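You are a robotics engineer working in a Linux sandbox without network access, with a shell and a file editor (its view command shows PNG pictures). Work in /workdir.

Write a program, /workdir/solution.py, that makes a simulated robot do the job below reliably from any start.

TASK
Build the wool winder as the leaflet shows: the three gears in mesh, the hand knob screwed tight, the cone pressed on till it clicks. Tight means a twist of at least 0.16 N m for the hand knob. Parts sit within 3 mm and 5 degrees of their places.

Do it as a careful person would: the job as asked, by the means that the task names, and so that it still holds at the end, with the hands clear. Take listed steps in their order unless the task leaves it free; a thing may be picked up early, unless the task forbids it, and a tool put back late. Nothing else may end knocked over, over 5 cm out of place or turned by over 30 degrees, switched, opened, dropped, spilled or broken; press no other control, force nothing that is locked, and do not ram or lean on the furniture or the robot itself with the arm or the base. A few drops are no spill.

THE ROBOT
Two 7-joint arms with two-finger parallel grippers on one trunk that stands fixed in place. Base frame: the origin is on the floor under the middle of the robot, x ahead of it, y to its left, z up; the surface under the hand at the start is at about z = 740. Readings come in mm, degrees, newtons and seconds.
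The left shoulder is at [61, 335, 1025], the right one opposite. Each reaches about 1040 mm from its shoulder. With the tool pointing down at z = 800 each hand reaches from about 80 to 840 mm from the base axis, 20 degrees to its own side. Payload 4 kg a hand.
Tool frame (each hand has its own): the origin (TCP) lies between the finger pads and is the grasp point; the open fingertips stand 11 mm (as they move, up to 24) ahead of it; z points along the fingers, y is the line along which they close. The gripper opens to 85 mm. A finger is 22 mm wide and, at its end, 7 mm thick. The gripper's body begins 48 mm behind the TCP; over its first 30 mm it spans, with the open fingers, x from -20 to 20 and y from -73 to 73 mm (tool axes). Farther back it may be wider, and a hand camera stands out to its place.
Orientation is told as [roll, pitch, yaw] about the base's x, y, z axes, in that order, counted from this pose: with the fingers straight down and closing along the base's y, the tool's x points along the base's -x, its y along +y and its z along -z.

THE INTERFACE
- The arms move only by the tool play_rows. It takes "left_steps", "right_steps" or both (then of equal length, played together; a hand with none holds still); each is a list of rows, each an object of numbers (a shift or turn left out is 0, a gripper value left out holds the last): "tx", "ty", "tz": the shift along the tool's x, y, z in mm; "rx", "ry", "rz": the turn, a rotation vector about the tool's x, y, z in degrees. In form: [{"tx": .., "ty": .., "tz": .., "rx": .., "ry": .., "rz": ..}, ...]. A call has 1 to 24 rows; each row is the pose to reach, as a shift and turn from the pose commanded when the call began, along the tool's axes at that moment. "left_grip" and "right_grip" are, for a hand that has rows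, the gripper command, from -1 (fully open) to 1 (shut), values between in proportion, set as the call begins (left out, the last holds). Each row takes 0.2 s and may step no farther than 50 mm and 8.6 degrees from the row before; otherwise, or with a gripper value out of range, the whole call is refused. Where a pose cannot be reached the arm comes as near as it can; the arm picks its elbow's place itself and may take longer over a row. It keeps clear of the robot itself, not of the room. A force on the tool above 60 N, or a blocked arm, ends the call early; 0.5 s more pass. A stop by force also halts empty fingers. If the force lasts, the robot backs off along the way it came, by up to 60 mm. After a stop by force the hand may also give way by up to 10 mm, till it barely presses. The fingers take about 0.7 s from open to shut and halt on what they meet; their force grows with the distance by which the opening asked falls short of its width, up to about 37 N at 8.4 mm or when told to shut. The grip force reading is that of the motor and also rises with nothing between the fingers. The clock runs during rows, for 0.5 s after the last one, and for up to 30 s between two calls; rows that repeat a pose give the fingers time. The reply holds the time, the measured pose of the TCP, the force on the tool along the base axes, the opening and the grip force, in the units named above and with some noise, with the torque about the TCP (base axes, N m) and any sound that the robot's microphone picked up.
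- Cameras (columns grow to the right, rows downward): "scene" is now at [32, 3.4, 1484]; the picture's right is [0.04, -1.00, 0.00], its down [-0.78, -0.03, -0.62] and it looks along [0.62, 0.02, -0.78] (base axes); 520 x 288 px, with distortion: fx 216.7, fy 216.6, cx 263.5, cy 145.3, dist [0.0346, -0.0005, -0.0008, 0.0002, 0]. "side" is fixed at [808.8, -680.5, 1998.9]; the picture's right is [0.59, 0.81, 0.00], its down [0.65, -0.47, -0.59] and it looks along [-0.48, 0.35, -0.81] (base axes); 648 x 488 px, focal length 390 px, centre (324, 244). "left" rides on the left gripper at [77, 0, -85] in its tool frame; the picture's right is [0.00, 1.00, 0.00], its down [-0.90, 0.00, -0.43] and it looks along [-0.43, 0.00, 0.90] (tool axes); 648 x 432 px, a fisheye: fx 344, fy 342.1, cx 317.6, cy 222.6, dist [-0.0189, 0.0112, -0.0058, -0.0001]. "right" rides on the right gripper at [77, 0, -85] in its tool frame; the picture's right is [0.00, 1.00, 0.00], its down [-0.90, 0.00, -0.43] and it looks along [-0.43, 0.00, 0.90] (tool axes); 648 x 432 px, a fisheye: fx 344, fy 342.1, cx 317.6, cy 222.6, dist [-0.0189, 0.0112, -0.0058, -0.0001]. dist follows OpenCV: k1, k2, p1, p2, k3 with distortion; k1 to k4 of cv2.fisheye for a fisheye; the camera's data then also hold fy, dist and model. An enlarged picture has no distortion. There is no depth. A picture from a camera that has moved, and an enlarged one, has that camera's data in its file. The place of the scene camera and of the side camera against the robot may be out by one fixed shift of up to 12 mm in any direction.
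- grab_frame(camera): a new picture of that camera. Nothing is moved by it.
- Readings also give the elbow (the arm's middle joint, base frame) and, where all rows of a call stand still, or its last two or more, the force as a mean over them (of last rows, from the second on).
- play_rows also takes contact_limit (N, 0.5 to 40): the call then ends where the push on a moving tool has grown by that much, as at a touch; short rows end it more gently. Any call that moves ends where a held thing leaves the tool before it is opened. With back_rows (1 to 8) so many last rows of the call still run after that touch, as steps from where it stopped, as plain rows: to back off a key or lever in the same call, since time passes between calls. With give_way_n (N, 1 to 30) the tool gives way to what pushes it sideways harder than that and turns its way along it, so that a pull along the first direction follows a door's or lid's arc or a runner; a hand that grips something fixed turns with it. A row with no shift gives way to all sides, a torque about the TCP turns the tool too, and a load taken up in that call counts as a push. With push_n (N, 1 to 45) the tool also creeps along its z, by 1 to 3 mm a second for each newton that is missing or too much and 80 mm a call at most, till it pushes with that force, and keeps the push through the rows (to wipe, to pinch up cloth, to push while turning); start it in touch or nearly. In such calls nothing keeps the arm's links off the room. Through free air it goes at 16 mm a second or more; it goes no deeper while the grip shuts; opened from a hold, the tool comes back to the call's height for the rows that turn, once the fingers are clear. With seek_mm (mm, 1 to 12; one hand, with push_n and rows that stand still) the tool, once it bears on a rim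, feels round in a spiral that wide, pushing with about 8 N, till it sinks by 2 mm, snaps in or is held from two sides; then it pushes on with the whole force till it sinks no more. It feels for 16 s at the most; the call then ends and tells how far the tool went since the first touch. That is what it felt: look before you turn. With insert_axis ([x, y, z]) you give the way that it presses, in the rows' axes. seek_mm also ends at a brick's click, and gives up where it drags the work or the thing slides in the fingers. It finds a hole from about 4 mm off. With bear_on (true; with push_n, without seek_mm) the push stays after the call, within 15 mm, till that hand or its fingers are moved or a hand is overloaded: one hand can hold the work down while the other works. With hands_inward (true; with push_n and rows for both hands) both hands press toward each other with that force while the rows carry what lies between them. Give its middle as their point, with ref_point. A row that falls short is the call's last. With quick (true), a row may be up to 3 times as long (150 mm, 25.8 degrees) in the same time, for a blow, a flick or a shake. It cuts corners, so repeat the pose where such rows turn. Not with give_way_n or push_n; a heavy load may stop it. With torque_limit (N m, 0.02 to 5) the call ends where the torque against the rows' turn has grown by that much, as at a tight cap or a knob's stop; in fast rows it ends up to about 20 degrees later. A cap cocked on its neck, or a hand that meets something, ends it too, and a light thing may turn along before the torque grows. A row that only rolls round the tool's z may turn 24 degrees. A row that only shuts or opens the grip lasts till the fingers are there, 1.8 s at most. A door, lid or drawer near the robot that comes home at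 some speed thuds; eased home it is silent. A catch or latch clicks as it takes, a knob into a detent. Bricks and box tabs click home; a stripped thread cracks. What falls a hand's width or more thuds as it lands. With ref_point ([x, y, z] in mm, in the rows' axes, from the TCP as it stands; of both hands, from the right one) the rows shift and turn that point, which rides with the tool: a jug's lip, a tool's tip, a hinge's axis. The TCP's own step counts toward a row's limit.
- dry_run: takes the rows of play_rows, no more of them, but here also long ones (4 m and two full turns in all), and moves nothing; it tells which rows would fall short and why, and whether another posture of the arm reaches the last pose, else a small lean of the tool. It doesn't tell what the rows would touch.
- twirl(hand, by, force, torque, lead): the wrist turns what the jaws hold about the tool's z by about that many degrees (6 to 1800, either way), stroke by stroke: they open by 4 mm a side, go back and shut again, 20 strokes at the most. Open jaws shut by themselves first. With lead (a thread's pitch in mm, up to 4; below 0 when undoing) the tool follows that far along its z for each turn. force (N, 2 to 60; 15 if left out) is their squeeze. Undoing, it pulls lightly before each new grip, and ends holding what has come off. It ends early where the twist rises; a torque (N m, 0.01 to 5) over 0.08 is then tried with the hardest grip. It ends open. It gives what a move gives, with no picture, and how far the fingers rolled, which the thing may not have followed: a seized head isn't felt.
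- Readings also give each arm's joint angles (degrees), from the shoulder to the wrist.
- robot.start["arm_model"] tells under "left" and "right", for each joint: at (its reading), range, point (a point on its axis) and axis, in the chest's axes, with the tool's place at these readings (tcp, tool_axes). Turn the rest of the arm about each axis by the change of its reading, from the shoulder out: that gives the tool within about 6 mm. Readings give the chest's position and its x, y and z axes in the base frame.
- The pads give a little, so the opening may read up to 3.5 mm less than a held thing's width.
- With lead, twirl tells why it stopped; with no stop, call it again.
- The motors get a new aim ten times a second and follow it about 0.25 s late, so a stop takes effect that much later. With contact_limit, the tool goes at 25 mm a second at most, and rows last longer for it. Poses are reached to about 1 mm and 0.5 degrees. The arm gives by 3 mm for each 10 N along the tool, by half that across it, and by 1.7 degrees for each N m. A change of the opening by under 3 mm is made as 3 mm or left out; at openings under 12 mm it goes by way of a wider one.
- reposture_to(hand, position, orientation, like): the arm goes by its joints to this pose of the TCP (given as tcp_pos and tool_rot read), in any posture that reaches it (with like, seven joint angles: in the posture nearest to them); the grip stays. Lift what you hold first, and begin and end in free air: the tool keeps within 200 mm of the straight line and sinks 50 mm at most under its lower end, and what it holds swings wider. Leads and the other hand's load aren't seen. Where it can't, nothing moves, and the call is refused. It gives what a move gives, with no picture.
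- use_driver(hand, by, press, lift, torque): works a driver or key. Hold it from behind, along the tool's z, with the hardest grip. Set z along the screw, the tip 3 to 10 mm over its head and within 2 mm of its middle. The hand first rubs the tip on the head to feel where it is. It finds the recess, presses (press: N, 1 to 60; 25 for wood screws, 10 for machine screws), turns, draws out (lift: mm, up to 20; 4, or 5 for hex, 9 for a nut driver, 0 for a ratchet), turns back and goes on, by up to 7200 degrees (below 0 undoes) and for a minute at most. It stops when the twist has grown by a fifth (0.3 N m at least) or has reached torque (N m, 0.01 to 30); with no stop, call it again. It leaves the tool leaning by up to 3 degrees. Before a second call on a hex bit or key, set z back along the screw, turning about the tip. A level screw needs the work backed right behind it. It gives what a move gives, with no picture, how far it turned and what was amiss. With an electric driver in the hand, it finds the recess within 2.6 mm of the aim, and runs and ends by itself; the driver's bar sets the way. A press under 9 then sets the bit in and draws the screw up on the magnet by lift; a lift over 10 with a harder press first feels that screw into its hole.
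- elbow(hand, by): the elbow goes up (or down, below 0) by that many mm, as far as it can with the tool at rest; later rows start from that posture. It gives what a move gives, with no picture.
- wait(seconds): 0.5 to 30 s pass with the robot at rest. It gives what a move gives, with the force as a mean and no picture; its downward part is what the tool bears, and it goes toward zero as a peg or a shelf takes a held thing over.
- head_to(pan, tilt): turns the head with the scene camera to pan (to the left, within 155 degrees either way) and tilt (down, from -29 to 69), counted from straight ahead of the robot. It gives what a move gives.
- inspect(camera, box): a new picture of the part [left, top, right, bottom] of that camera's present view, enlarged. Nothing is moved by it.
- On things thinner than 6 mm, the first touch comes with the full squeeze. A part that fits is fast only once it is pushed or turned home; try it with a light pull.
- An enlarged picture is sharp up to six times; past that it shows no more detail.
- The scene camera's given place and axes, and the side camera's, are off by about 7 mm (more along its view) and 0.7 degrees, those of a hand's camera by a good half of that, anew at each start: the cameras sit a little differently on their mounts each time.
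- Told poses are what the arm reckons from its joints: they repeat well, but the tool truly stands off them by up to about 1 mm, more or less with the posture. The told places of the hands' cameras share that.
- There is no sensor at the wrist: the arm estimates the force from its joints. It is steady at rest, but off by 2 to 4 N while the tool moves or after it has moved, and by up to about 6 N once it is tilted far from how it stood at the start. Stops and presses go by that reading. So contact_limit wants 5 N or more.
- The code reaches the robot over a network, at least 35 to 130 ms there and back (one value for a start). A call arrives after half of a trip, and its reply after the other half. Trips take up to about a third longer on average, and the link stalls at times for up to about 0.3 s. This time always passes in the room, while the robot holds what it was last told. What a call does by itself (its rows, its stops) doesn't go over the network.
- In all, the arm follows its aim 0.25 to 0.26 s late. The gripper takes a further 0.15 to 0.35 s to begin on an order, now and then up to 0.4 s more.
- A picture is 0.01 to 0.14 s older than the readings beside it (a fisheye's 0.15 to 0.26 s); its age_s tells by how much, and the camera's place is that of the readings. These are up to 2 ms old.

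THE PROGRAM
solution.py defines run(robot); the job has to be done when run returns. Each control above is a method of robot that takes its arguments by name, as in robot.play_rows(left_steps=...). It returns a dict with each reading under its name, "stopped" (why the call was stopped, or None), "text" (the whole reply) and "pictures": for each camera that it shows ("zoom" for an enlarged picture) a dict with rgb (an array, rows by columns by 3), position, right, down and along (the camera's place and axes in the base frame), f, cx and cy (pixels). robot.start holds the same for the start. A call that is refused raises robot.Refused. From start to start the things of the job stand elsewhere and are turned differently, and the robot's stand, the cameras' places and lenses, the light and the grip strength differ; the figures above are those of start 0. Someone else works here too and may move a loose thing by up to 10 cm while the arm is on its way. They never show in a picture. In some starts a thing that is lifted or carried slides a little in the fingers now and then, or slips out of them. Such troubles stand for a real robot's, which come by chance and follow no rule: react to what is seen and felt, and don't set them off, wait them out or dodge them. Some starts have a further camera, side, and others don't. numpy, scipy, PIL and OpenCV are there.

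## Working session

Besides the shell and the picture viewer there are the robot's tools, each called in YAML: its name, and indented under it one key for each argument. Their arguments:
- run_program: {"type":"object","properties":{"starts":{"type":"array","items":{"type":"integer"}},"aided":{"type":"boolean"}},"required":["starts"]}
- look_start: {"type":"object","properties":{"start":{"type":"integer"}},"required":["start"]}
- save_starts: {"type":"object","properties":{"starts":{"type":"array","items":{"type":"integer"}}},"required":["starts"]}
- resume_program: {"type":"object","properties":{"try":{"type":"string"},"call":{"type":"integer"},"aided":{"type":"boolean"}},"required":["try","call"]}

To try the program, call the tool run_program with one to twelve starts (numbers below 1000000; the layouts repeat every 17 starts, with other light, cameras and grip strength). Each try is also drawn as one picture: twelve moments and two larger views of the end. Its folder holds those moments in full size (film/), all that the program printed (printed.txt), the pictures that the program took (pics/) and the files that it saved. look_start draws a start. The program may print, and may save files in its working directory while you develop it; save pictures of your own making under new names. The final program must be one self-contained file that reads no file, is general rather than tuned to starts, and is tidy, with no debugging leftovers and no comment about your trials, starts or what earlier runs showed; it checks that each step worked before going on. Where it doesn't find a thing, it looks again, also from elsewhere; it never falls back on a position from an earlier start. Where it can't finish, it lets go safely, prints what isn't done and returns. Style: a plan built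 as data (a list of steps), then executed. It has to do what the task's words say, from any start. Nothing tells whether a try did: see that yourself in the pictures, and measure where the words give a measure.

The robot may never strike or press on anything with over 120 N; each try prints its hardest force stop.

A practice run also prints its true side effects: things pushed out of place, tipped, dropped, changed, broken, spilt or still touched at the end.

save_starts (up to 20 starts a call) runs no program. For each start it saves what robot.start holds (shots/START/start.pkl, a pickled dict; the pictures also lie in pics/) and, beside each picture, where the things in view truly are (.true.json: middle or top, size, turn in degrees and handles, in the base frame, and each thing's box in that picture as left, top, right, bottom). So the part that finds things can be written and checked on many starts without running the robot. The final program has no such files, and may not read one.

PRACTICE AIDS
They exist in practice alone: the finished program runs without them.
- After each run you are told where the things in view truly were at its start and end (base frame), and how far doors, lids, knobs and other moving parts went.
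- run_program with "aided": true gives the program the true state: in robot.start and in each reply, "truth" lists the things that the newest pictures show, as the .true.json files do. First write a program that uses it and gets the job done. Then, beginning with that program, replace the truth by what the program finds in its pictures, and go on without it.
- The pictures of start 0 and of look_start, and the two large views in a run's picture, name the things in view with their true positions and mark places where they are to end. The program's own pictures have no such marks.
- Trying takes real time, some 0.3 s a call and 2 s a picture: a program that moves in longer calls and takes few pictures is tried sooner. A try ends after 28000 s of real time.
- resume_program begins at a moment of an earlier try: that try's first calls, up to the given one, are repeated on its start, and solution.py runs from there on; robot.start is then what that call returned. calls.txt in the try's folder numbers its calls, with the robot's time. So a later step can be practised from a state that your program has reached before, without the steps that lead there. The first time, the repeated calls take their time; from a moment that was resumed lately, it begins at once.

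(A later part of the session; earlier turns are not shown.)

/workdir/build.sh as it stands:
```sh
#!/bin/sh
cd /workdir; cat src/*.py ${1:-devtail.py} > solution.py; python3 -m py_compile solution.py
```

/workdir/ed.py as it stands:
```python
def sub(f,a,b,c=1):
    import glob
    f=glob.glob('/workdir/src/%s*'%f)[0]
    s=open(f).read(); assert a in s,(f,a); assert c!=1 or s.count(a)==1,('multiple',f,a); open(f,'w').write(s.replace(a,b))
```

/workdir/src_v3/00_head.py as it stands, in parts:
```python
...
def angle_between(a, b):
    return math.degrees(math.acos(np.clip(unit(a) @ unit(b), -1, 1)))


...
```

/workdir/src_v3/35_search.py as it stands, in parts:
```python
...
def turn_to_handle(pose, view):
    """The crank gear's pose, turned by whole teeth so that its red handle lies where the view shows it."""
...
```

run_program:
  starts: [170,174,177,178,181,182,183,184,185,191,194,197]
  aided: true

```text
start 170: the program ran to its end; ended at 267 s after 112 calls; force stops 0; side effects: none; picture: runs/034_start170/film.png
truly, at the start (base frame, mm): winder base middle [567.0, -51.0, 779.0], turned 41.0 degrees; large crank gear middle [701.0, 245.0, 769.0], turned 144.0 degrees; idler gear middle [555.0, 306.0, 759.0], turned 108.0 degrees; spindle gear middle [586.0, 195.0, 778.0], turned 18.0 degrees; thrust ring middle [655.0, -406.0, 757.0], turned -84.0 degrees; platter middle [650.0, -288.0, 758.0], turned 22.0 degrees; yarn guide middle [725.0, -404.0, 790.0], turned -84.0 degrees; hand knob middle [475.0, -365.0, 748.0], turned 139.0 degrees; winding cone middle [510.0, -284.0, 760.0], turned 85.0 degrees; winder parts board middle [649.0, -351.0, 752.0], turned -84.0 degrees; gear board middle [640.0, 205.0, 744.0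], turned -90.0 degrees
truly, at the end (base frame, mm): winder base middle [567.0, -51.0, 779.0], turned 41.0 degrees; large crank gear middle [516.0, -96.0, 777.0], turned 41.0 degrees; idler gear middle [555.0, 306.0, 759.0], turned 108.0 degrees; spindle gear middle [586.0, 195.0, 778.0], turned 18.0 degrees; thrust ring middle [655.0, -406.0, 757.0], turned -84.0 degrees; platter middle [650.0, -288.0, 758.0], turned 22.0 degrees; yarn guide middle [725.0, -404.0, 790.0], turned -84.0 degrees; hand knob middle [475.0, -365.0, 748.0], turned 139.0 degrees; winding cone middle [510.0, -284.0, 760.0], turned 85.0 degrees
VERDICT [('idler gear', 353), ('spindle gear', 218), ('thrust ring', 343), ('hand knob', 280), ('platter', 273), ('winding cone', 291), ('yarn guide', 432)]

start 174: the program ran to its end; ended at 244 s after 102 calls; force stops 0; side effects: none; picture: runs/034_start174/film.png
truly, at the start (base frame, mm): winder base middle [580.0, -85.0, 779.0], turned 2.0 degrees; large crank gear middle [732.0, 287.0, 769.0], turned -80.0 degrees; idler gear middle [547.0, 298.0, 760.0], turned 52.0 degrees; spindle gear middle [594.0, 41.0, 753.0], turned -171.0 degrees; thrust ring middle [640.0, -380.0, 757.0], turned -90.0 degrees; platter middle [695.0, -285.0, 758.0], turned -90.0 degrees; yarn guide middle [651.0, -418.0, 789.0], turned 1.0 degrees; hand knob middle [501.0, -339.0, 748.0], turned 34.0 degrees; winding cone middle [551.0, -268.0, 764.0], turned 157.0 degrees; winder parts board middle [640.0, -325.0, 752.0], turned -90.0 degrees; gear board middle [640.0, 202.0, 744.0], turned -92.0 degrees
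truly, at the end (base frame, mm): winder base middle [580.0, -85.0, 779.0], turned 2.0 degrees; large crank gear middle [512.0, -87.0, 777.0], turned 2.0 degrees; idler gear middle [547.0, 298.0, 760.0], turned 52.0 degrees; spindle gear middle [594.0, 41.0, 753.0], turned -171.0 degrees; thrust ring middle [640.0, -380.0, 757.0], turned -90.0 degrees; platter middle [695.0, -285.0, 758.0], turned -90.0 degrees; yarn guide middle [651.0, -418.0, 789.0], turned 1.0 degrees; hand knob middle [501.0, -339.0, 748.0], turned 34.0 degrees; winding cone middle [551.0, -268.0, 764.0], turned 157.0 degrees
VERDICT [('idler gear', 385), ('spindle gear', 132), ('thrust ring', 322), ('hand knob', 260), ('platter', 217), ('winding cone', 216), ('yarn guide', 339)]

start 177: the program ran to its end; ended at 255 s after 114 calls; force stops 0; side effects: none; picture: runs/034_start177/film.png
truly, at the start (base frame, mm): winder base middle [536.0, -8.0, 779.0], turned 177.0 degrees; large crank gear middle [666.0, 360.0, 769.0], turned 18.0 degrees; idler gear middle [515.0, 407.0, 759.0], turned 56.0 degrees; spindle gear middle [538.0, 235.0, 778.0], turned 3.0 degrees; thrust ring middle [590.0, -280.0, 757.0], turned -90.0 degrees; platter middle [607.0, -157.0, 758.0], turned -19.0 degrees; yarn guide middle [705.0, -314.0, 755.0], turned 23.0 degrees; hand knob middle [426.0, -259.0, 748.0], turned -124.0 degrees; winding cone middle [425.0, -148.0, 756.0], turned -67.0 degrees; winder parts board middle [590.0, -225.0, 752.0], turned -90.0 degrees; gear board middle [603.0, 320.0, 744.0], turned -80.0 degrees; wool winder leaflet middle [869.0, 125.0, 873.0], turned -90.0 degrees
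truly, at the end (base frame, mm): winder base middle [536.0, -8.0, 779.0], turned 177.0 degrees; large crank gear middle [604.0, -12.0, 777.0], turned 177.0 degrees; idler gear middle [515.0, 407.0, 759.0], turned 56.0 degrees; spindle gear middle [538.0, 235.0, 778.0], turned 3.0 degrees; thrust ring middle [590.0, -280.0, 757.0], turned -90.0 degrees; platter middle [607.0, -157.0, 758.0], turned -19.0 degrees; yarn guide middle [705.0, -314.0, 755.0], turned 23.0 degrees; hand knob middle [426.0, -259.0, 748.0], turned -124.0 degrees; winding cone middle [425.0, -148.0, 756.0], turned -67.0 degrees
VERDICT [('idler gear', 415), ('spindle gear', 245), ('thrust ring', 272), ('hand knob', 311), ('platter', 193), ('winding cone', 183), ('yarn guide', 421)]
crank gear: the left hand was stopped on its way: stopped in row 5 (left hand): the held thing left the tool;

start 178: the program ran to its end; ended at 225 s after 98 calls; force stops 0; side effects: none; picture: runs/034_start178/film.png
truly, at the start (base frame, mm): winder base middle [529.0, 71.0, 779.0], turned -166.0 degrees; large crank gear middle [629.0, 314.0, 769.0], turned -173.0 degrees; idler gear middle [498.0, 385.0, 760.0], turned -106.0 degrees; spindle gear middle [537.0, 261.0, 778.0], turned -78.0 degrees; thrust ring middle [588.0, -292.0, 757.0], turned -97.0 degrees; platter middle [654.0, -204.0, 758.0], turned -97.0 degrees; yarn guide middle [657.0, -305.0, 790.0], turned -97.0 degrees; hand knob middle [430.0, -234.0, 748.0], turned -108.0 degrees; winding cone middle [526.0, -200.0, 764.0], turned 141.0 degrees; gear board middle [596.0, 319.0, 744.0], turned -78.0 degrees; winder parts board middle [595.0, -237.0, 752.0], turned -97.0 degrees
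truly, at the end (base frame, mm): winder base middle [529.0, 71.0, 779.0], turned -166.0 degrees; large crank gear middle [596.0, 87.0, 777.0], turned -166.0 degrees; idler gear middle [498.0, 385.0, 760.0], turned -106.0 degrees; spindle gear middle [537.0, 261.0, 778.0], turned -78.0 degrees; thrust ring middle [588.0, -292.0, 757.0], turned -97.0 degrees; platter middle [654.0, -204.0, 758.0], turned -97.0 degrees; yarn guide middle [657.0, -305.0, 790.0], turned -97.0 degrees; hand knob middle [430.0, -234.0, 748.0], turned -108.0 degrees; winding cone middle [526.0, -200.0, 764.0], turned 141.0 degrees; gear board middle [596.0, 319.0, 744.0], turned -78.0 degrees
VERDICT [('idler gear', 317), ('spindle gear', 207), ('thrust ring', 382), ('hand knob', 367), ('platter', 315), ('winding cone', 277), ('yarn guide', 421)]

start 181: the program ran to its end; ended at 251 s after 113 calls; force stops 0; side effects: none; picture: runs/034_start181/film.png
truly, at the start (base frame, mm): winder base middle [571.0, 87.0, 779.0], turned -47.0 degrees; large crank gear middle [623.0, 425.0, 769.0], turned 97.0 degrees; idler gear middle [510.0, 421.0, 760.0], turned 131.0 degrees; spindle gear middle [502.0, 267.0, 778.0], turned -119.0 degrees; thrust ring middle [587.0, -238.0, 757.0], turned -94.0 degrees; platter middle [594.0, -143.0, 758.0], turned 110.0 degrees; yarn guide middle [687.0, -260.0, 789.0], turned -116.0 degrees; hand knob middle [493.0, -255.0, 756.0], turned -133.0 degrees; winding cone middle [454.0, -155.0, 760.0], turned -118.0 degrees; winder parts board middle [591.0, -183.0, 752.0], turned -94.0 degrees; gear board middle [580.0, 350.0, 744.0], turned -93.0 degrees
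truly, at the end (base frame, mm): winder base middle [571.0, 87.0, 779.0], turned -47.0 degrees; large crank gear middle [525.0, 137.0, 777.0], turned -47.0 degrees; idler gear middle [510.0, 421.0, 760.0], turned 131.0 degrees; spindle gear middle [502.0, 267.0, 778.0], turned -119.0 degrees; thrust ring middle [587.0, -238.0, 757.0], turned -94.0 degrees; platter middle [594.0, -143.0, 758.0], turned 110.0 degrees; yarn guide middle [687.0, -260.0, 789.0], turned -116.0 degrees; hand knob middle [493.0, -255.0, 756.0], turned -133.0 degrees; winding cone middle [454.0, -155.0, 760.0], turned -118.0 degrees; gear board middle [580.0, 350.0, 744.0], turned -93.0 degrees
VERDICT [('idler gear', 346), ('spindle gear', 234), ('thrust ring', 382), ('hand knob', 397), ('platter', 202), ('winding cone', 272), ('yarn guide', 269)]

start 182: the program ran to its end; ended at 235 s after 100 calls; force stops 0; side effects: none; picture: runs/034_start182/film.png
truly, at the start (base frame, mm): winder base middle [542.0, -18.0, 779.0], turned 59.0 degrees; large crank gear middle [608.0, 324.0, 769.0], turned -32.0 degrees; idler gear middle [488.0, 308.0, 760.0], turned -96.0 degrees; spindle gear middle [613.0, 111.0, 759.0], turned -168.0 degrees; thrust ring middle [593.0, -332.0, 757.0], turned -94.0 degrees; platter middle [655.0, -241.0, 758.0], turned -94.0 degrees; yarn guide middle [637.0, -349.0, 789.0], turned -130.0 degrees; hand knob middle [461.0, -350.0, 748.0], turned -41.0 degrees; winding cone middle [433.0, -295.0, 756.0], turned 45.0 degrees; gear board middle [582.0, 250.0, 744.0], turned -86.0 degrees; winder parts board middle [597.0, -277.0, 752.0], turned -94.0 degrees; wool winder leaflet middle [825.0, 81.0, 873.0], turned -90.0 degrees
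truly, at the end (base frame, mm): winder base middle [542.0, -18.0, 779.0], turned 59.0 degrees; large crank gear middle [507.0, -76.0, 777.0], turned 57.0 degrees; idler gear middle [488.0, 308.0, 760.0], turned -96.0 degrees; spindle gear middle [614.0, 111.0, 759.0], turned -168.0 degrees; thrust ring middle [593.0, -332.0, 757.0], turned -94.0 degrees; platter middle [655.0, -241.0, 758.0], turned -94.0 degrees; yarn guide middle [637.0, -349.0, 789.0], turned -130.0 degrees; hand knob middle [461.0, -350.0, 748.0], turned -41.0 degrees; winding cone middle [433.0, -295.0, 756.0], turned 45.0 degrees
VERDICT [('idler gear', 325), ('spindle gear', 108), ('thrust ring', 274), ('hand knob', 285), ('platter', 278), ('winding cone', 353), ('yarn guide', 428)]

start 183: the program ran to its end; ended at 281 s after 126 calls; force stops 0; side effects: none; picture: runs/034_start183/film.png
truly, at the start (base frame, mm): winder base middle [570.0, -167.0, 779.0], turned -18.0 degrees; large crank gear middle [677.0, 223.0, 769.0], turned -169.0 degrees; idler gear middle [557.0, 242.0, 760.0], turned -63.0 degrees; spindle gear middle [619.0, 84.0, 778.0], turned 39.0 degrees; thrust ring middle [638.0, -435.0, 757.0], turned -95.0 degrees; platter middle [700.0, -344.0, 758.0], turned -95.0 degrees; yarn guide middle [707.0, -445.0, 790.0], turned -95.0 degrees; hand knob middle [545.0, -382.0, 756.0], turned -166.0 degrees; winding cone middle [586.0, -330.0, 793.0], turned -95.0 degrees; winder parts board middle [642.0, -380.0, 752.0], turned -95.0 degrees; gear board middle [621.0, 165.0, 744.0], turned -90.0 degrees
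truly, at the end (base frame, mm): winder base middle [570.0, -167.0, 779.0], turned -18.0 degrees; large crank gear middle [505.0, -146.0, 777.0], turned -9.0 degrees; idler gear middle [557.0, 242.0, 760.0], turned -63.0 degrees; spindle gear middle [619.0, 84.0, 778.0], turned 39.0 degrees; thrust ring middle [638.0, -435.0, 757.0], turned -95.0 degrees; platter middle [700.0, -344.0, 758.0], turned -95.0 degrees; yarn guide middle [707.0, -445.0, 790.0], turned -95.0 degrees; hand knob middle [545.0, -382.0, 756.0], turned -166.0 degrees; winding cone middle [586.0, -330.0, 793.0], turned -95.0 degrees
VERDICT [('idler gear', 412), ('spindle gear', 265), ('thrust ring', 321), ('hand knob', 246), ('platter', 190), ('winding cone', 162), ('yarn guide', 246)]

start 184: the program ran to its end; ended at 230 s after 101 calls; force stops 0; side effects: none; picture: runs/034_start184/film.png
truly, at the start (base frame, mm): winder base middle [535.0, -64.0, 779.0], turned -162.0 degrees; large crank gear middle [654.0, 305.0, 769.0], turned 13.0 degrees; idler gear middle [481.0, 269.0, 760.0], turned -110.0 degrees; spindle gear middle [511.0, 180.0, 778.0], turned -89.0 degrees; thrust ring middle [590.0, -380.0, 757.0], turned -90.0 degrees; platter middle [659.0, -225.0, 757.0], turned 47.0 degrees; yarn guide middle [486.0, -462.0, 750.0], turned -15.0 degrees; hand knob middle [418.0, -338.0, 748.0], turned 4.0 degrees; winding cone middle [507.0, -255.0, 764.0], turned 89.0 degrees; winder parts board middle [590.0, -325.0, 752.0], turned -90.0 degrees; gear board middle [580.0, 226.0, 744.0], turned -89.0 degrees
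truly, at the end (base frame, mm): winder base middle [535.0, -64.0, 779.0], turned -162.0 degrees; large crank gear middle [600.0, -42.0, 777.0], turned -162.0 degrees; idler gear middle [481.0, 269.0, 760.0], turned -110.0 degrees; spindle gear middle [511.0, 180.0, 778.0], turned -89.0 degrees; thrust ring middle [590.0, -380.0, 757.0], turned -90.0 degrees; platter middle [659.0, -225.0, 757.0], turned 47.0 degrees; yarn guide middle [486.0, -462.0, 750.0], turned -15.0 degrees; hand knob middle [418.0, -338.0, 748.0], turned 4.0 degrees; winding cone middle [507.0, -255.0, 764.0], turned 89.0 degrees; winder parts board middle [590.0, -325.0, 752.0], turned -90.0 degrees
VERDICT [('idler gear', 339), ('spindle gear', 258), ('thrust ring', 340), ('hand knob', 352), ('platter', 225), ('winding cone', 198), ('yarn guide', 371)]

start 185: the program ran to its end; ended at 219 s after 97 calls; force stops 0; side effects: none; picture: runs/034_start185/film.png
truly, at the start (base frame, mm): winder base middle [523.0, 97.0, 779.0], turned 80.0 degrees; large crank gear middle [652.0, 445.0, 769.0], turned -40.0 degrees; idler gear middle [485.0, 451.0, 760.0], turned 107.0 degrees; spindle gear middle [513.0, 284.0, 778.0], turned -164.0 degrees; thrust ring middle [565.0, -242.0, 757.0], turned -83.0 degrees; platter middle [608.0, -141.0, 758.0], turned -83.0 degrees; yarn guide middle [614.0, -244.0, 789.0], turned 148.0 degrees; hand knob middle [514.0, -273.0, 756.0], turned -40.0 degrees; winding cone middle [498.0, -157.0, 764.0], turned -40.0 degrees; winder parts board middle [558.0, -187.0, 752.0], turned -83.0 degrees; wool winder leaflet middle [842.0, 10.0, 873.0], turned -82.0 degrees; gear board middle [584.0, 359.0, 744.0], turned -90.0 degrees
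truly, at the end (base frame, mm): winder base middle [523.0, 97.0, 779.0], turned 80.0 degrees; large crank gear middle [511.0, 29.0, 777.0], turned 80.0 degrees; idler gear middle [485.0, 451.0, 760.0], turned 107.0 degrees; spindle gear middle [513.0, 284.0, 778.0], turned -164.0 degrees; thrust ring middle [565.0, -242.0, 757.0], turned -83.0 degrees; platter middle [608.0, -141.0, 758.0], turned -83.0 degrees; yarn guide middle [614.0, -244.0, 789.0], turned 148.0 degrees; hand knob middle [514.0, -273.0, 756.0], turned -40.0 degrees; winding cone middle [498.0, -157.0, 764.0], turned -40.0 degrees; gear board middle [584.0, 359.0, 744.0], turned -90.0 degrees
VERDICT [('idler gear', 349), ('spindle gear', 145), ('thrust ring', 281), ('hand knob', 309), ('platter', 294), ('winding cone', 311), ('yarn guide', 456)]

start 191: the program ran to its end; ended at 247 s after 102 calls; force stops 0; side effects: none; picture: runs/034_start191/film.png
truly, at the start (base frame, mm): winder base middle [580.0, -85.0, 779.0], turned 2.0 degrees; large crank gear middle [732.0, 287.0, 769.0], turned -80.0 degrees; idler gear middle [547.0, 298.0, 760.0], turned 52.0 degrees; spindle gear middle [594.0, 41.0, 753.0], turned -171.0 degrees; thrust ring middle [640.0, -380.0, 757.0], turned -90.0 degrees; platter middle [695.0, -285.0, 758.0], turned -90.0 degrees; yarn guide middle [651.0, -418.0, 789.0], turned 1.0 degrees; hand knob middle [501.0, -339.0, 748.0], turned 34.0 degrees; winding cone middle [551.0, -268.0, 764.0], turned 157.0 degrees; winder parts board middle [640.0, -325.0, 752.0], turned -90.0 degrees; gear board middle [640.0, 202.0, 744.0], turned -92.0 degrees
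truly, at the end (base frame, mm): winder base middle [580.0, -85.0, 779.0], turned 2.0 degrees; large crank gear middle [512.0, -88.0, 777.0], turned 2.0 degrees; idler gear middle [547.0, 298.0, 760.0], turned 52.0 degrees; spindle gear middle [594.0, 41.0, 753.0], turned -171.0 degrees; thrust ring middle [640.0, -380.0, 757.0], turned -90.0 degrees; platter middle [695.0, -285.0, 758.0], turned -90.0 degrees; yarn guide middle [651.0, -418.0, 789.0], turned 1.0 degrees; hand knob middle [501.0, -339.0, 748.0], turned 34.0 degrees; winding cone middle [551.0, -268.0, 764.0], turned 157.0 degrees
VERDICT [('idler gear', 385), ('spindle gear', 132), ('thrust ring', 322), ('hand knob', 260), ('platter', 217), ('winding cone', 216), ('yarn guide', 339)]

start 194: the program ran to its end; ended at 240 s after 103 calls; force stops 0; side effects: none; picture: runs/034_start194/film.png
truly, at the start (base frame, mm): winder base middle [536.0, -8.0, 779.0], turned 177.0 degrees; large crank gear middle [666.0, 360.0, 769.0], turned 18.0 degrees; idler gear middle [515.0, 407.0, 759.0], turned 56.0 degrees; spindle gear middle [538.0, 235.0, 778.0], turned 3.0 degrees; thrust ring middle [590.0, -280.0, 757.0], turned -90.0 degrees; platter middle [607.0, -157.0, 758.0], turned -19.0 degrees; yarn guide middle [705.0, -314.0, 755.0], turned 23.0 degrees; hand knob middle [426.0, -259.0, 748.0], turned -124.0 degrees; winding cone middle [425.0, -148.0, 756.0], turned -67.0 degrees; winder parts board middle [590.0, -225.0, 752.0], turned -90.0 degrees; gear board middle [603.0, 320.0, 744.0], turned -80.0 degrees
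truly, at the end (base frame, mm): winder base middle [536.0, -8.0, 779.0], turned 177.0 degrees; large crank gear middle [604.0, -12.0, 777.0], turned 177.0 degrees; idler gear middle [516.0, 407.0, 759.0], turned 56.0 degrees; spindle gear middle [538.0, 235.0, 778.0], turned 3.0 degrees; thrust ring middle [590.0, -280.0, 757.0], turned -90.0 degrees; platter middle [607.0, -157.0, 758.0], turned -19.0 degrees; yarn guide middle [705.0, -314.0, 755.0], turned 23.0 degrees; hand knob middle [426.0, -259.0, 748.0], turned -124.0 degrees; winding cone middle [425.0, -148.0, 756.0], turned -67.0 degrees
VERDICT [('idler gear', 415), ('spindle gear', 245), ('thrust ring', 272), ('hand knob', 311), ('platter', 193), ('winding cone', 183), ('yarn guide', 421)]

start 197: the program ran to its end; ended at 262 s after 116 calls; force stops 0; side effects: none; picture: runs/034_start197/film.png
truly, at the start (base frame, mm): winder base middle [672.0, -59.0, 779.0], turned 107.0 degrees; large crank gear middle [588.0, -273.0, 769.0], turned 92.0 degrees; idler gear middle [730.0, -350.0, 760.0], turned 90.0 degrees; spindle gear middle [730.0, -260.0, 778.0], turned 90.0 degrees; thrust ring middle [666.0, 291.0, 757.0], turned 87.0 degrees; platter middle [594.0, 168.0, 758.0], turned 131.0 degrees; yarn guide middle [758.0, 323.0, 789.0], turned -84.0 degrees; hand knob middle [814.0, 270.0, 748.0], turned 76.0 degrees; winding cone middle [738.0, 211.0, 764.0], turned -62.0 degrees; wool winder leaflet middle [396.0, -88.0, 873.0], turned 93.0 degrees; winder parts board middle [663.0, 236.0, 752.0], turned 87.0 degrees; gear board middle [660.0, -305.0, 744.0], turned 90.0 degrees
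truly, at the end (base frame, mm): winder base middle [672.0, -59.0, 779.0], turned 107.0 degrees; large crank gear middle [693.0, -124.0, 777.0], turned 107.0 degrees; idler gear middle [730.0, -350.0, 760.0], turned 90.0 degrees; spindle gear middle [730.0, -260.0, 778.0], turned 90.0 degrees; thrust ring middle [666.0, 291.0, 757.0], turned 87.0 degrees; platter middle [594.0, 168.0, 758.0], turned 131.0 degrees; yarn guide middle [758.0, 323.0, 789.0], turned -84.0 degrees; hand knob middle [814.0, 270.0, 748.0], turned 76.0 degrees; winding cone middle [738.0, 211.0, 764.0], turned -62.0 degrees
VERDICT [('idler gear', 304), ('spindle gear', 253), ('thrust ring', 418), ('hand knob', 417), ('platter', 200), ('winding cone', 256), ('yarn guide', 301)]
```

```bash
cd /workdir && for d in runs/034_*; do echo "${d##*start}: $(grep -E 'SKEW|YAW after' $d/log.txt | sed -E 's/^#[0-9]+ c[0-9]+ t[0-9]+ //' | tr '\n' ';')"; done
```

```text
170: SKEW 16.37 ;YAW after 16.48 true 17.0 ;YAW after 0.17 true 0.0 ;
174: SKEW 10.82 ;YAW after 10.6 true 11.0 ;YAW after -0.09 true 0.0 ;
177: SKEW 20.27 ;YAW after 19.88 true 20.0 ;YAW after 0.14 true 0.0 ;
178: SKEW -10.46 ;YAW after -10.69 true -11.0 ;YAW after 0.06 true 0.0 ;
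181: SKEW -22.6 ;YAW after -22.58 true -23.0 ;YAW after -13.2 true -13.0 ;YAW after 0.11 true 0.0 ;
182: SKEW -21.85 ;YAW after -22.03 true -22.0 ;YAW after -1.36 true -2.0 ;
183: SKEW 34.24 ;YAW after 33.78 true 33.0 ;YAW after -9.63 true -10.0 ;YAW after -10.21 true -11.0 ;YAW after 9.77 true 9.0 ;
184: SKEW 15.14 ;YAW after 14.4 true 15.0 ;YAW after 0.08 true 0.0 ;
185: SKEW 7.32 ;YAW after 6.19 true 6.0 ;YAW after -0.0 true 0.0 ;
191: SKEW 33.26 ;YAW after 33.42 true 33.0 ;YAW after 0.18 true 0.0 ;
194: SKEW -10.37 ;YAW after -10.05 true -10.0 ;YAW after 0.12 true 0.0 ;
197: SKEW -7.92 ;YAW after -16.6 true -16.0 ;YAW after -6.8 true -6.0 ;YAW after -0.2 true 0.0 ;
```

```bash
cd /workdir && f=$(grep -l "def check_hold" src/*.py) && echo $f && python3 - <<E
from ed import sub
sub('$(basename $f | cut -c1-2)','''        hand.grasp, hand.best_match, hand.sure = held,''','''        if hand.holds == "crank gear":
            turned = turn_to_handle(held, view)
            held = turned if angle_between(turned.R[:, 0], held.R[:, 0]) < 25 else held
        hand.grasp, hand.best_match, hand.sure = held,''')
E
./build.sh
```

```text
src/80_build.py
```

run_program:
  starts: [181,183,197,214,215,166,187,188,189,190,192,193]
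  aided: true

```text
start 181: the program ran to its end; ended at 272 s after 124 calls; force stops 0; side effects: none; picture: runs/035_start181/film.png
truly, at the start (base frame, mm): winder base middle [571.0, 87.0, 779.0], turned -47.0 degrees; large crank gear middle [623.0, 425.0, 769.0], turned 97.0 degrees; idler gear middle [510.0, 421.0, 760.0], turned 131.0 degrees; spindle gear middle [502.0, 267.0, 778.0], turned -119.0 degrees; thrust ring middle [587.0, -238.0, 757.0], turned -94.0 degrees; platter middle [594.0, -143.0, 758.0], turned 110.0 degrees; yarn guide middle [687.0, -260.0, 789.0], turned -116.0 degrees; hand knob middle [493.0, -255.0, 756.0], turned -133.0 degrees; winding cone middle [454.0, -155.0, 760.0], turned -118.0 degrees; winder parts board middle [591.0, -183.0, 752.0], turned -94.0 degrees; gear board middle [580.0, 350.0, 744.0], turned -93.0 degrees
truly, at the end (base frame, mm): winder base middle [571.0, 87.0, 779.0], turned -47.0 degrees; large crank gear middle [525.0, 137.0, 777.0], turned -47.0 degrees; idler gear middle [510.0, 421.0, 760.0], turned 131.0 degrees; spindle gear middle [502.0, 267.0, 778.0], turned -119.0 degrees; thrust ring middle [587.0, -238.0, 757.0], turned -94.0 degrees; platter middle [594.0, -143.0, 758.0], turned 110.0 degrees; yarn guide middle [687.0, -260.0, 789.0], turned -116.0 degrees; hand knob middle [493.0, -255.0, 756.0], turned -133.0 degrees; winding cone middle [454.0, -155.0, 760.0], turned -118.0 degrees; gear board middle [580.0, 350.0, 744.0], turned -93.0 degrees
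VERDICT [('idler gear', 346), ('spindle gear', 234), ('thrust ring', 382), ('hand knob', 397), ('platter', 202), ('winding cone', 272), ('yarn guide', 269)]

start 183: the program ran to its end; ended at 246 s after 101 calls; force stops 0; side effects: none; picture: runs/035_start183/film.png
truly, at the start (base frame, mm): winder base middle [570.0, -167.0, 779.0], turned -18.0 degrees; large crank gear middle [677.0, 223.0, 769.0], turned -169.0 degrees; idler gear middle [557.0, 242.0, 760.0], turned -63.0 degrees; spindle gear middle [619.0, 84.0, 778.0], turned 39.0 degrees; thrust ring middle [638.0, -435.0, 757.0], turned -95.0 degrees; platter middle [700.0, -344.0, 758.0], turned -95.0 degrees; yarn guide middle [707.0, -445.0, 790.0], turned -95.0 degrees; hand knob middle [545.0, -382.0, 756.0], turned -166.0 degrees; winding cone middle [586.0, -330.0, 793.0], turned -95.0 degrees; winder parts board middle [642.0, -380.0, 752.0], turned -95.0 degrees; gear board middle [621.0, 165.0, 744.0], turned -90.0 degrees
truly, at the end (base frame, mm): winder base middle [570.0, -167.0, 779.0], turned -18.0 degrees; large crank gear middle [505.0, -146.0, 777.0], turned -18.0 degrees; idler gear middle [557.0, 242.0, 760.0], turned -63.0 degrees; spindle gear middle [619.0, 84.0, 778.0], turned 39.0 degrees; thrust ring middle [638.0, -435.0, 757.0], turned -95.0 degrees; platter middle [700.0, -344.0, 758.0], turned -95.0 degrees; yarn guide middle [707.0, -445.0, 790.0], turned -95.0 degrees; hand knob middle [545.0, -382.0, 756.0], turned -166.0 degrees; winding cone middle [586.0, -330.0, 793.0], turned -95.0 degrees
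VERDICT [('idler gear', 412), ('spindle gear', 265), ('thrust ring', 321), ('hand knob', 246), ('platter', 190), ('winding cone', 162), ('yarn guide', 246)]

start 197: the program ran to its end; ended at 294 s after 129 calls; force stops 0; side effects: none; picture: runs/035_start197/film.png
truly, at the start (base frame, mm): winder base middle [672.0, -59.0, 779.0], turned 107.0 degrees; large crank gear middle [588.0, -273.0, 769.0], turned 92.0 degrees; idler gear middle [730.0, -350.0, 760.0], turned 90.0 degrees; spindle gear middle [730.0, -260.0, 778.0], turned 90.0 degrees; thrust ring middle [666.0, 291.0, 757.0], turned 87.0 degrees; platter middle [594.0, 168.0, 758.0], turned 131.0 degrees; yarn guide middle [758.0, 323.0, 789.0], turned -84.0 degrees; hand knob middle [814.0, 270.0, 748.0], turned 76.0 degrees; winding cone middle [738.0, 211.0, 764.0], turned -62.0 degrees; wool winder leaflet middle [396.0, -88.0, 873.0], turned 93.0 degrees; winder parts board middle [663.0, 236.0, 752.0], turned 87.0 degrees; gear board middle [660.0, -305.0, 744.0], turned 90.0 degrees
truly, at the end (base frame, mm): winder base middle [672.0, -59.0, 779.0], turned 107.0 degrees; large crank gear middle [693.0, -124.0, 777.0], turned 107.0 degrees; idler gear middle [730.0, -350.0, 760.0], turned 90.0 degrees; spindle gear middle [730.0, -260.0, 778.0], turned 90.0 degrees; thrust ring middle [666.0, 291.0, 757.0], turned 87.0 degrees; platter middle [594.0, 168.0, 758.0], turned 131.0 degrees; yarn guide middle [758.0, 323.0, 789.0], turned -84.0 degrees; hand knob middle [814.0, 270.0, 748.0], turned 76.0 degrees; winding cone middle [738.0, 211.0, 764.0], turned -62.0 degrees
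VERDICT [('idler gear', 304), ('spindle gear', 253), ('thrust ring', 418), ('hand knob', 417), ('platter', 200), ('winding cone', 256), ('yarn guide', 301)]

start 214: the program ran to its end; ended at 285 s after 130 calls; force stops 0; side effects: none; picture: runs/035_start214/film.png
truly, at the start (base frame, mm): winder base middle [672.0, -59.0, 779.0], turned 107.0 degrees; large crank gear middle [588.0, -273.0, 769.0], turned 92.0 degrees; idler gear middle [730.0, -350.0, 760.0], turned 90.0 degrees; spindle gear middle [730.0, -260.0, 778.0], turned 90.0 degrees; thrust ring middle [666.0, 291.0, 757.0], turned 87.0 degrees; platter middle [594.0, 168.0, 758.0], turned 131.0 degrees; yarn guide middle [758.0, 323.0, 789.0], turned -84.0 degrees; hand knob middle [814.0, 270.0, 748.0], turned 76.0 degrees; winding cone middle [738.0, 211.0, 764.0], turned -62.0 degrees; wool winder leaflet middle [396.0, -88.0, 873.0], turned 93.0 degrees; winder parts board middle [663.0, 236.0, 752.0], turned 87.0 degrees; gear board middle [660.0, -305.0, 744.0], turned 90.0 degrees
truly, at the end (base frame, mm): winder base middle [672.0, -59.0, 779.0], turned 107.0 degrees; large crank gear middle [693.0, -124.0, 777.0], turned 107.0 degrees; idler gear middle [730.0, -350.0, 760.0], turned 90.0 degrees; spindle gear middle [730.0, -260.0, 778.0], turned 90.0 degrees; thrust ring middle [666.0, 291.0, 757.0], turned 87.0 degrees; platter middle [594.0, 168.0, 758.0], turned 131.0 degrees; yarn guide middle [758.0, 323.0, 789.0], turned -84.0 degrees; hand knob middle [814.0, 270.0, 748.0], turned 76.0 degrees; winding cone middle [738.0, 211.0, 764.0], turned -62.0 degrees
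VERDICT [('idler gear', 304), ('spindle gear', 253), ('thrust ring', 418), ('hand knob', 417), ('platter', 200), ('winding cone', 256), ('yarn guide', 301)]

start 215: the program ran to its end; ended at 232 s after 97 calls; force stops 0; side effects: none; picture: runs/035_start215/film.png
truly, at the start (base frame, mm): winder base middle [571.0, 87.0, 779.0], turned -47.0 degrees; large crank gear middle [623.0, 425.0, 769.0], turned 97.0 degrees; idler gear middle [510.0, 421.0, 760.0], turned 131.0 degrees; spindle gear middle [502.0, 267.0, 778.0], turned -119.0 degrees; thrust ring middle [587.0, -238.0, 757.0], turned -94.0 degrees; platter middle [594.0, -143.0, 758.0], turned 110.0 degrees; yarn guide middle [687.0, -260.0, 789.0], turned -116.0 degrees; hand knob middle [493.0, -255.0, 756.0], turned -133.0 degrees; winding cone middle [454.0, -155.0, 760.0], turned -118.0 degrees; gear board middle [580.0, 350.0, 744.0], turned -93.0 degrees; winder parts board middle [591.0, -183.0, 752.0], turned -94.0 degrees; wool winder leaflet middle [844.0, 139.0, 873.0], turned -83.0 degrees
truly, at the end (base frame, mm): winder base middle [571.0, 87.0, 779.0], turned -47.0 degrees; large crank gear middle [525.0, 137.0, 777.0], turned -47.0 degrees; idler gear middle [510.0, 421.0, 760.0], turned 131.0 degrees; spindle gear middle [502.0, 267.0, 778.0], turned -119.0 degrees; thrust ring middle [587.0, -238.0, 757.0], turned -94.0 degrees; platter middle [594.0, -143.0, 758.0], turned 110.0 degrees; yarn guide middle [687.0, -260.0, 789.0], turned -116.0 degrees; hand knob middle [493.0, -255.0, 756.0], turned -133.0 degrees; winding cone middle [454.0, -155.0, 760.0], turned -118.0 degrees; gear board middle [580.0, 350.0, 744.0], turned -93.0 degrees
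VERDICT [('idler gear', 346), ('spindle gear', 234), ('thrust ring', 382), ('hand knob', 397), ('platter', 202), ('winding cone', 272), ('yarn guide', 269)]

start 166: the program ran to its end; ended at 324 s after 140 calls; force stops 0; side effects: none; picture: runs/035_start166/film.png
truly, at the start (base frame, mm): winder base middle [569.0, -167.0, 779.0], turned -18.0 degrees; large crank gear middle [677.0, 222.0, 769.0], turned -169.0 degrees; idler gear middle [557.0, 242.0, 760.0], turned -63.0 degrees; spindle gear middle [619.0, 84.0, 778.0], turned 39.0 degrees; thrust ring middle [638.0, -435.0, 757.0], turned -95.0 degrees; platter middle [700.0, -345.0, 758.0], turned -95.0 degrees; yarn guide middle [707.0, -446.0, 790.0], turned -95.0 degrees; hand knob middle [545.0, -382.0, 756.0], turned -166.0 degrees; winding cone middle [586.0, -330.0, 793.0], turned -95.0 degrees; gear board middle [621.0, 165.0, 744.0], turned -90.0 degrees; winder parts board middle [642.0, -380.0, 752.0], turned -95.0 degrees
truly, at the end (base frame, mm): winder base middle [569.0, -168.0, 779.0], turned -18.0 degrees; large crank gear middle [505.0, -146.0, 777.0], turned -19.0 degrees; idler gear middle [557.0, 242.0, 760.0], turned -63.0 degrees; spindle gear middle [619.0, 83.0, 778.0], turned 39.0 degrees; thrust ring middle [638.0, -435.0, 757.0], turned -95.0 degrees; platter middle [700.0, -345.0, 758.0], turned -95.0 degrees; yarn guide middle [707.0, -446.0, 790.0], turned -95.0 degrees; hand knob middle [545.0, -382.0, 756.0], turned -166.0 degrees; winding cone middle [586.0, -330.0, 793.0], turned -95.0 degrees
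VERDICT [('idler gear', 413), ('spindle gear', 265), ('thrust ring', 320), ('hand knob', 245), ('platter', 190), ('winding cone', 161), ('yarn guide', 246)]

start 187: the program ran to its end; ended at 255 s after 103 calls; force stops 0; side effects: none; picture: runs/035_start187/film.png
truly, at the start (base frame, mm): winder base middle [567.0, -51.0, 779.0], turned 41.0 degrees; large crank gear middle [701.0, 245.0, 769.0], turned 144.0 degrees; idler gear middle [555.0, 306.0, 759.0], turned 108.0 degrees; spindle gear middle [586.0, 195.0, 778.0], turned 18.0 degrees; thrust ring middle [655.0, -406.0, 757.0], turned -84.0 degrees; platter middle [650.0, -288.0, 758.0], turned 22.0 degrees; yarn guide middle [725.0, -404.0, 790.0], turned -84.0 degrees; hand knob middle [475.0, -365.0, 748.0], turned 139.0 degrees; winding cone middle [510.0, -284.0, 760.0], turned 85.0 degrees; winder parts board middle [649.0, -351.0, 752.0], turned -84.0 degrees; gear board middle [640.0, 205.0, 744.0], turned -90.0 degrees
truly, at the end (base frame, mm): winder base middle [567.0, -51.0, 779.0], turned 41.0 degrees; large crank gear middle [516.0, -97.0, 777.0], turned 41.0 degrees; idler gear middle [554.0, 306.0, 759.0], turned 107.0 degrees; spindle gear middle [586.0, 195.0, 778.0], turned 18.0 degrees; thrust ring middle [655.0, -406.0, 757.0], turned -84.0 degrees; platter middle [650.0, -288.0, 758.0], turned 22.0 degrees; yarn guide middle [725.0, -404.0, 790.0], turned -84.0 degrees; hand knob middle [475.0, -365.0, 748.0], turned 139.0 degrees; winding cone middle [510.0, -284.0, 760.0], turned 85.0 degrees
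VERDICT [('idler gear', 353), ('spindle gear', 218), ('thrust ring', 343), ('hand knob', 280), ('platter', 273), ('winding cone', 291), ('yarn guide', 432)]

start 188: the program ran to its end; ended at 266 s after 109 calls; force stops 0; side effects: none; picture: runs/035_start188/film.png
truly, at the start (base frame, mm): winder base middle [562.0, -38.0, 779.0], turned 146.0 degrees; large crank gear middle [689.0, 298.0, 769.0], turned -106.0 degrees; idler gear middle [481.0, 358.0, 759.0], turned 82.0 degrees; spindle gear middle [544.0, 116.0, 770.0], turned 80.0 degrees; thrust ring middle [592.0, -341.0, 757.0], turned -89.0 degrees; platter middle [645.0, -245.0, 758.0], turned -89.0 degrees; yarn guide middle [664.0, -316.0, 789.0], turned -55.0 degrees; hand knob middle [429.0, -291.0, 748.0], turned 137.0 degrees; winding cone middle [536.0, -272.0, 764.0], turned -150.0 degrees; winder parts board middle [591.0, -286.0, 752.0], turned -89.0 degrees; gear board middle [595.0, 262.0, 744.0], turned -87.0 degrees
truly, at the end (base frame, mm): winder base middle [562.0, -38.0, 779.0], turned 146.0 degrees; large crank gear middle [619.0, -76.0, 777.0], turned 146.0 degrees; idler gear middle [481.0, 358.0, 759.0], turned 82.0 degrees; spindle gear middle [544.0, 116.0, 770.0], turned 80.0 degrees; thrust ring middle [592.0, -341.0, 757.0], turned -89.0 degrees; platter middle [645.0, -245.0, 758.0], turned -89.0 degrees; yarn guide middle [664.0, -316.0, 789.0], turned -55.0 degrees; hand knob middle [429.0, -291.0, 748.0], turned 137.0 degrees; winding cone middle [536.0, -272.0, 764.0], turned -150.0 degrees
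VERDICT [('idler gear', 399), ('spindle gear', 132), ('thrust ring', 270), ('hand knob', 293), ('platter', 263), ('winding cone', 272), ('yarn guide', 391)]

start 189: the program ran to its end; ended at 240 s after 100 calls; force stops 0; side effects: none; picture: runs/035_start189/film.png
truly, at the start (base frame, mm): winder base middle [580.0, 30.0, 779.0], turned 29.0 degrees; large crank gear middle [664.0, 338.0, 769.0], turned -78.0 degrees; idler gear middle [563.0, 331.0, 760.0], turned -10.0 degrees; spindle gear middle [605.0, 214.0, 778.0], turned 152.0 degrees; thrust ring middle [640.0, -280.0, 757.0], turned -90.0 degrees; platter middle [696.0, -163.0, 758.0], turned -132.0 degrees; yarn guide middle [697.0, -377.0, 750.0], turned -51.0 degrees; hand knob middle [485.0, -253.0, 748.0], turned 148.0 degrees; winding cone middle [554.0, -195.0, 764.0], turned 42.0 degrees; winder parts board middle [640.0, -225.0, 752.0], turned -90.0 degrees; gear board middle [629.0, 310.0, 744.0], turned -78.0 degrees
truly, at the end (base frame, mm): winder base middle [580.0, 30.0, 779.0], turned 29.0 degrees; large crank gear middle [520.0, -3.0, 777.0], turned 29.0 degrees; idler gear middle [563.0, 331.0, 760.0], turned -10.0 degrees; spindle gear middle [605.0, 214.0, 778.0], turned 152.0 degrees; thrust ring middle [640.0, -280.0, 757.0], turned -90.0 degrees; platter middle [696.0, -163.0, 758.0], turned -132.0 degrees; yarn guide middle [697.0, -377.0, 750.0], turned -51.0 degrees; hand knob middle [485.0, -253.0, 748.0], turned 148.0 degrees; winding cone middle [554.0, -195.0, 764.0], turned 42.0 degrees
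VERDICT [('idler gear', 298), ('spindle gear', 164), ('thrust ring', 305), ('hand knob', 261), ('platter', 231), ('winding cone', 268), ('yarn guide', 463)]

start 190: the program ran to its end; ended at 240 s after 102 calls; force stops 0; side effects: none; picture: runs/035_start190/film.png
truly, at the start (base frame, mm): winder base middle [592.0, -68.0, 779.0], turned 155.0 degrees; large crank gear middle [721.0, 293.0, 769.0], turned 164.0 degrees; idler gear middle [533.0, 259.0, 760.0], turned -98.0 degrees; spindle gear middle [584.0, 136.0, 778.0], turned -137.0 degrees; thrust ring middle [640.0, -380.0, 757.0], turned -90.0 degrees; platter middle [672.0, -268.0, 758.0], turned 94.0 degrees; yarn guide middle [600.0, -461.0, 749.0], turned -19.0 degrees; hand knob middle [465.0, -372.0, 748.0], turned 68.0 degrees; winding cone middle [555.0, -283.0, 764.0], turned 82.0 degrees; winder parts board middle [640.0, -325.0, 752.0], turned -90.0 degrees; gear board middle [643.0, 227.0, 744.0], turned -84.0 degrees
truly, at the end (base frame, mm): winder base middle [592.0, -68.0, 779.0], turned 155.0 degrees; large crank gear middle [653.0, -97.0, 777.0], turned 154.0 degrees; idler gear middle [533.0, 259.0, 760.0], turned -98.0 degrees; spindle gear middle [584.0, 136.0, 778.0], turned -137.0 degrees; thrust ring middle [640.0, -380.0, 757.0], turned -90.0 degrees; platter middle [672.0, -268.0, 758.0], turned 94.0 degrees; yarn guide middle [600.0, -461.0, 749.0], turned -19.0 degrees; hand knob middle [465.0, -372.0, 748.0], turned 68.0 degrees; winding cone middle [555.0, -283.0, 764.0], turned 82.0 degrees
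VERDICT [('idler gear', 328), ('spindle gear', 188), ('thrust ring', 287), ('hand knob', 340), ('platter', 252), ('winding cone', 249), ('yarn guide', 455)]

start 192: the program ran to its end; ended at 260 s after 113 calls; force stops 0; side effects: none; picture: runs/035_start192/film.png
truly, at the start (base frame, mm): winder base middle [617.0, 25.0, 779.0], turned 153.0 degrees; large crank gear middle [697.0, 285.0, 769.0], turned 149.0 degrees; idler gear middle [540.0, 291.0, 760.0], turned 76.0 degrees; spindle gear middle [669.0, 166.0, 770.0], turned -11.0 degrees; thrust ring middle [664.0, -282.0, 757.0], turned -89.0 degrees; platter middle [705.0, -200.0, 758.0], turned 62.0 degrees; yarn guide middle [707.0, -305.0, 789.0], turned -69.0 degrees; hand knob middle [476.0, -259.0, 748.0], turned 128.0 degrees; winding cone middle [562.0, -169.0, 764.0], turned -173.0 degrees; winder parts board middle [662.0, -227.0, 752.0], turned -89.0 degrees; gear board middle [641.0, 312.0, 744.0], turned -90.0 degrees
truly, at the end (base frame, mm): winder base middle [617.0, 25.0, 779.0], turned 153.0 degrees; large crank gear middle [678.0, -5.0, 777.0], turned 153.0 degrees; idler gear middle [540.0, 291.0, 760.0], turned 76.0 degrees; spindle gear middle [669.0, 166.0, 770.0], turned -11.0 degrees; thrust ring middle [664.0, -282.0, 757.0], turned -89.0 degrees; platter middle [705.0, -200.0, 758.0], turned 62.0 degrees; yarn guide middle [707.0, -305.0, 789.0], turned -69.0 degrees; hand knob middle [476.0, -259.0, 748.0], turned 128.0 degrees; winding cone middle [562.0, -169.0, 764.0], turned -173.0 degrees
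VERDICT [('idler gear', 272), ('spindle gear', 152), ('thrust ring', 280), ('hand knob', 330), ('platter', 278), ('winding cone', 231), ('yarn guide', 424)]

start 193: the program ran to its end; ended at 235 s after 98 calls; force stops 0; side effects: none; picture: runs/035_start193/film.png
truly, at the start (base frame, mm): winder base middle [559.0, 62.0, 779.0], turned -166.0 degrees; large crank gear middle [740.0, 359.0, 769.0], turned 113.0 degrees; idler gear middle [614.0, 348.0, 760.0], turned -36.0 degrees; spindle gear middle [610.0, 277.0, 778.0], turned 101.0 degrees; thrust ring middle [640.0, -280.0, 757.0], turned -90.0 degrees; platter middle [695.0, -185.0, 758.0], turned -90.0 degrees; yarn guide middle [651.0, -329.0, 781.0], turned -141.0 degrees; hand knob middle [492.0, -260.0, 748.0], turned 3.0 degrees; winding cone middle [491.0, -150.0, 760.0], turned 102.0 degrees; gear board middle [638.0, 302.0, 744.0], turned -84.0 degrees; winder parts board middle [640.0, -225.0, 752.0], turned -90.0 degrees
truly, at the end (base frame, mm): winder base middle [559.0, 62.0, 779.0], turned -166.0 degrees; large crank gear middle [625.0, 79.0, 777.0], turned -166.0 degrees; idler gear middle [614.0, 348.0, 760.0], turned -36.0 degrees; spindle gear middle [610.0, 277.0, 778.0], turned 101.0 degrees; thrust ring middle [640.0, -280.0, 757.0], turned -90.0 degrees; platter middle [695.0, -185.0, 758.0], turned -90.0 degrees; yarn guide middle [651.0, -329.0, 781.0], turned -141.0 degrees; hand knob middle [492.0, -260.0, 748.0], turned 3.0 degrees; winding cone middle [491.0, -150.0, 760.0], turned 102.0 degrees
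VERDICT [('idler gear', 295), ('spindle gear', 244), ('thrust ring', 361), ('hand knob', 369), ('platter', 298), ('winding cone', 222), ('yarn guide', 416)]
```

```bash
cd /workdir && for d in runs/035_*; do echo "${d##*start}: $(grep -E 'SKEW|YAW after' $d/log.txt | sed -E 's/^#[0-9]+ c[0-9]+ t[0-9]+ //' | tr '\n' ';')"; done; grep -l Traceback runs/035_*/log.txt
```

```text
166: SKEW 7.31 ;YAW after 7.27 true 7.0 ;YAW after -11.46 true -12.0 ;YAW after -9.9 true -10.0 ;YAW after -0.53 true -1.0 ;
181: SKEW -22.6 ;YAW after -22.89 true -23.0 ;YAW after 9.0 true 9.0 ;YAW after -9.97 true -10.0 ;YAW after -0.19 true 0.0 ;
183: SKEW 34.24 ;YAW after 32.92 true 32.0 ;YAW after 0.42 true 0.0 ;
187: SKEW 29.79 ;YAW after 29.88 true 30.0 ;YAW after -0.04 true 0.0 ;
188: SKEW -34.37 ;YAW after -44.56 true -45.0 ;YAW after 0.73 true 0.0 ;
189: SKEW 20.57 ;YAW after 30.38 true 31.0 ;YAW after 0.08 true 0.0 ;
190: SKEW -28.63 ;YAW after -28.72 true -29.0 ;YAW after -0.25 true -1.0 ;
192: SKEW -11.64 ;YAW after -11.66 true -11.0 ;YAW after 9.54 true 10.0 ;YAW after 0.21 true 0.0 ;
193: SKEW -31.67 ;YAW after -31.61 true -30.0 ;YAW after -0.08 true 0.0 ;
197: SKEW -7.92 ;YAW after -16.02 true -16.0 ;YAW after -9.1 true -9.0 ;YAW after -9.21 true -9.0 ;YAW after -0.46 true 0.0 ;
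214: SKEW -9.21 ;YAW after -18.71 true -18.0 ;YAW after -9.98 true -10.0 ;YAW after -10.03 true -10.0 ;YAW after -0.45 true 0.0 ;
215: SKEW -27.98 ;YAW after -28.01 true -27.0 ;YAW after -0.1 true 0.0 ;
```

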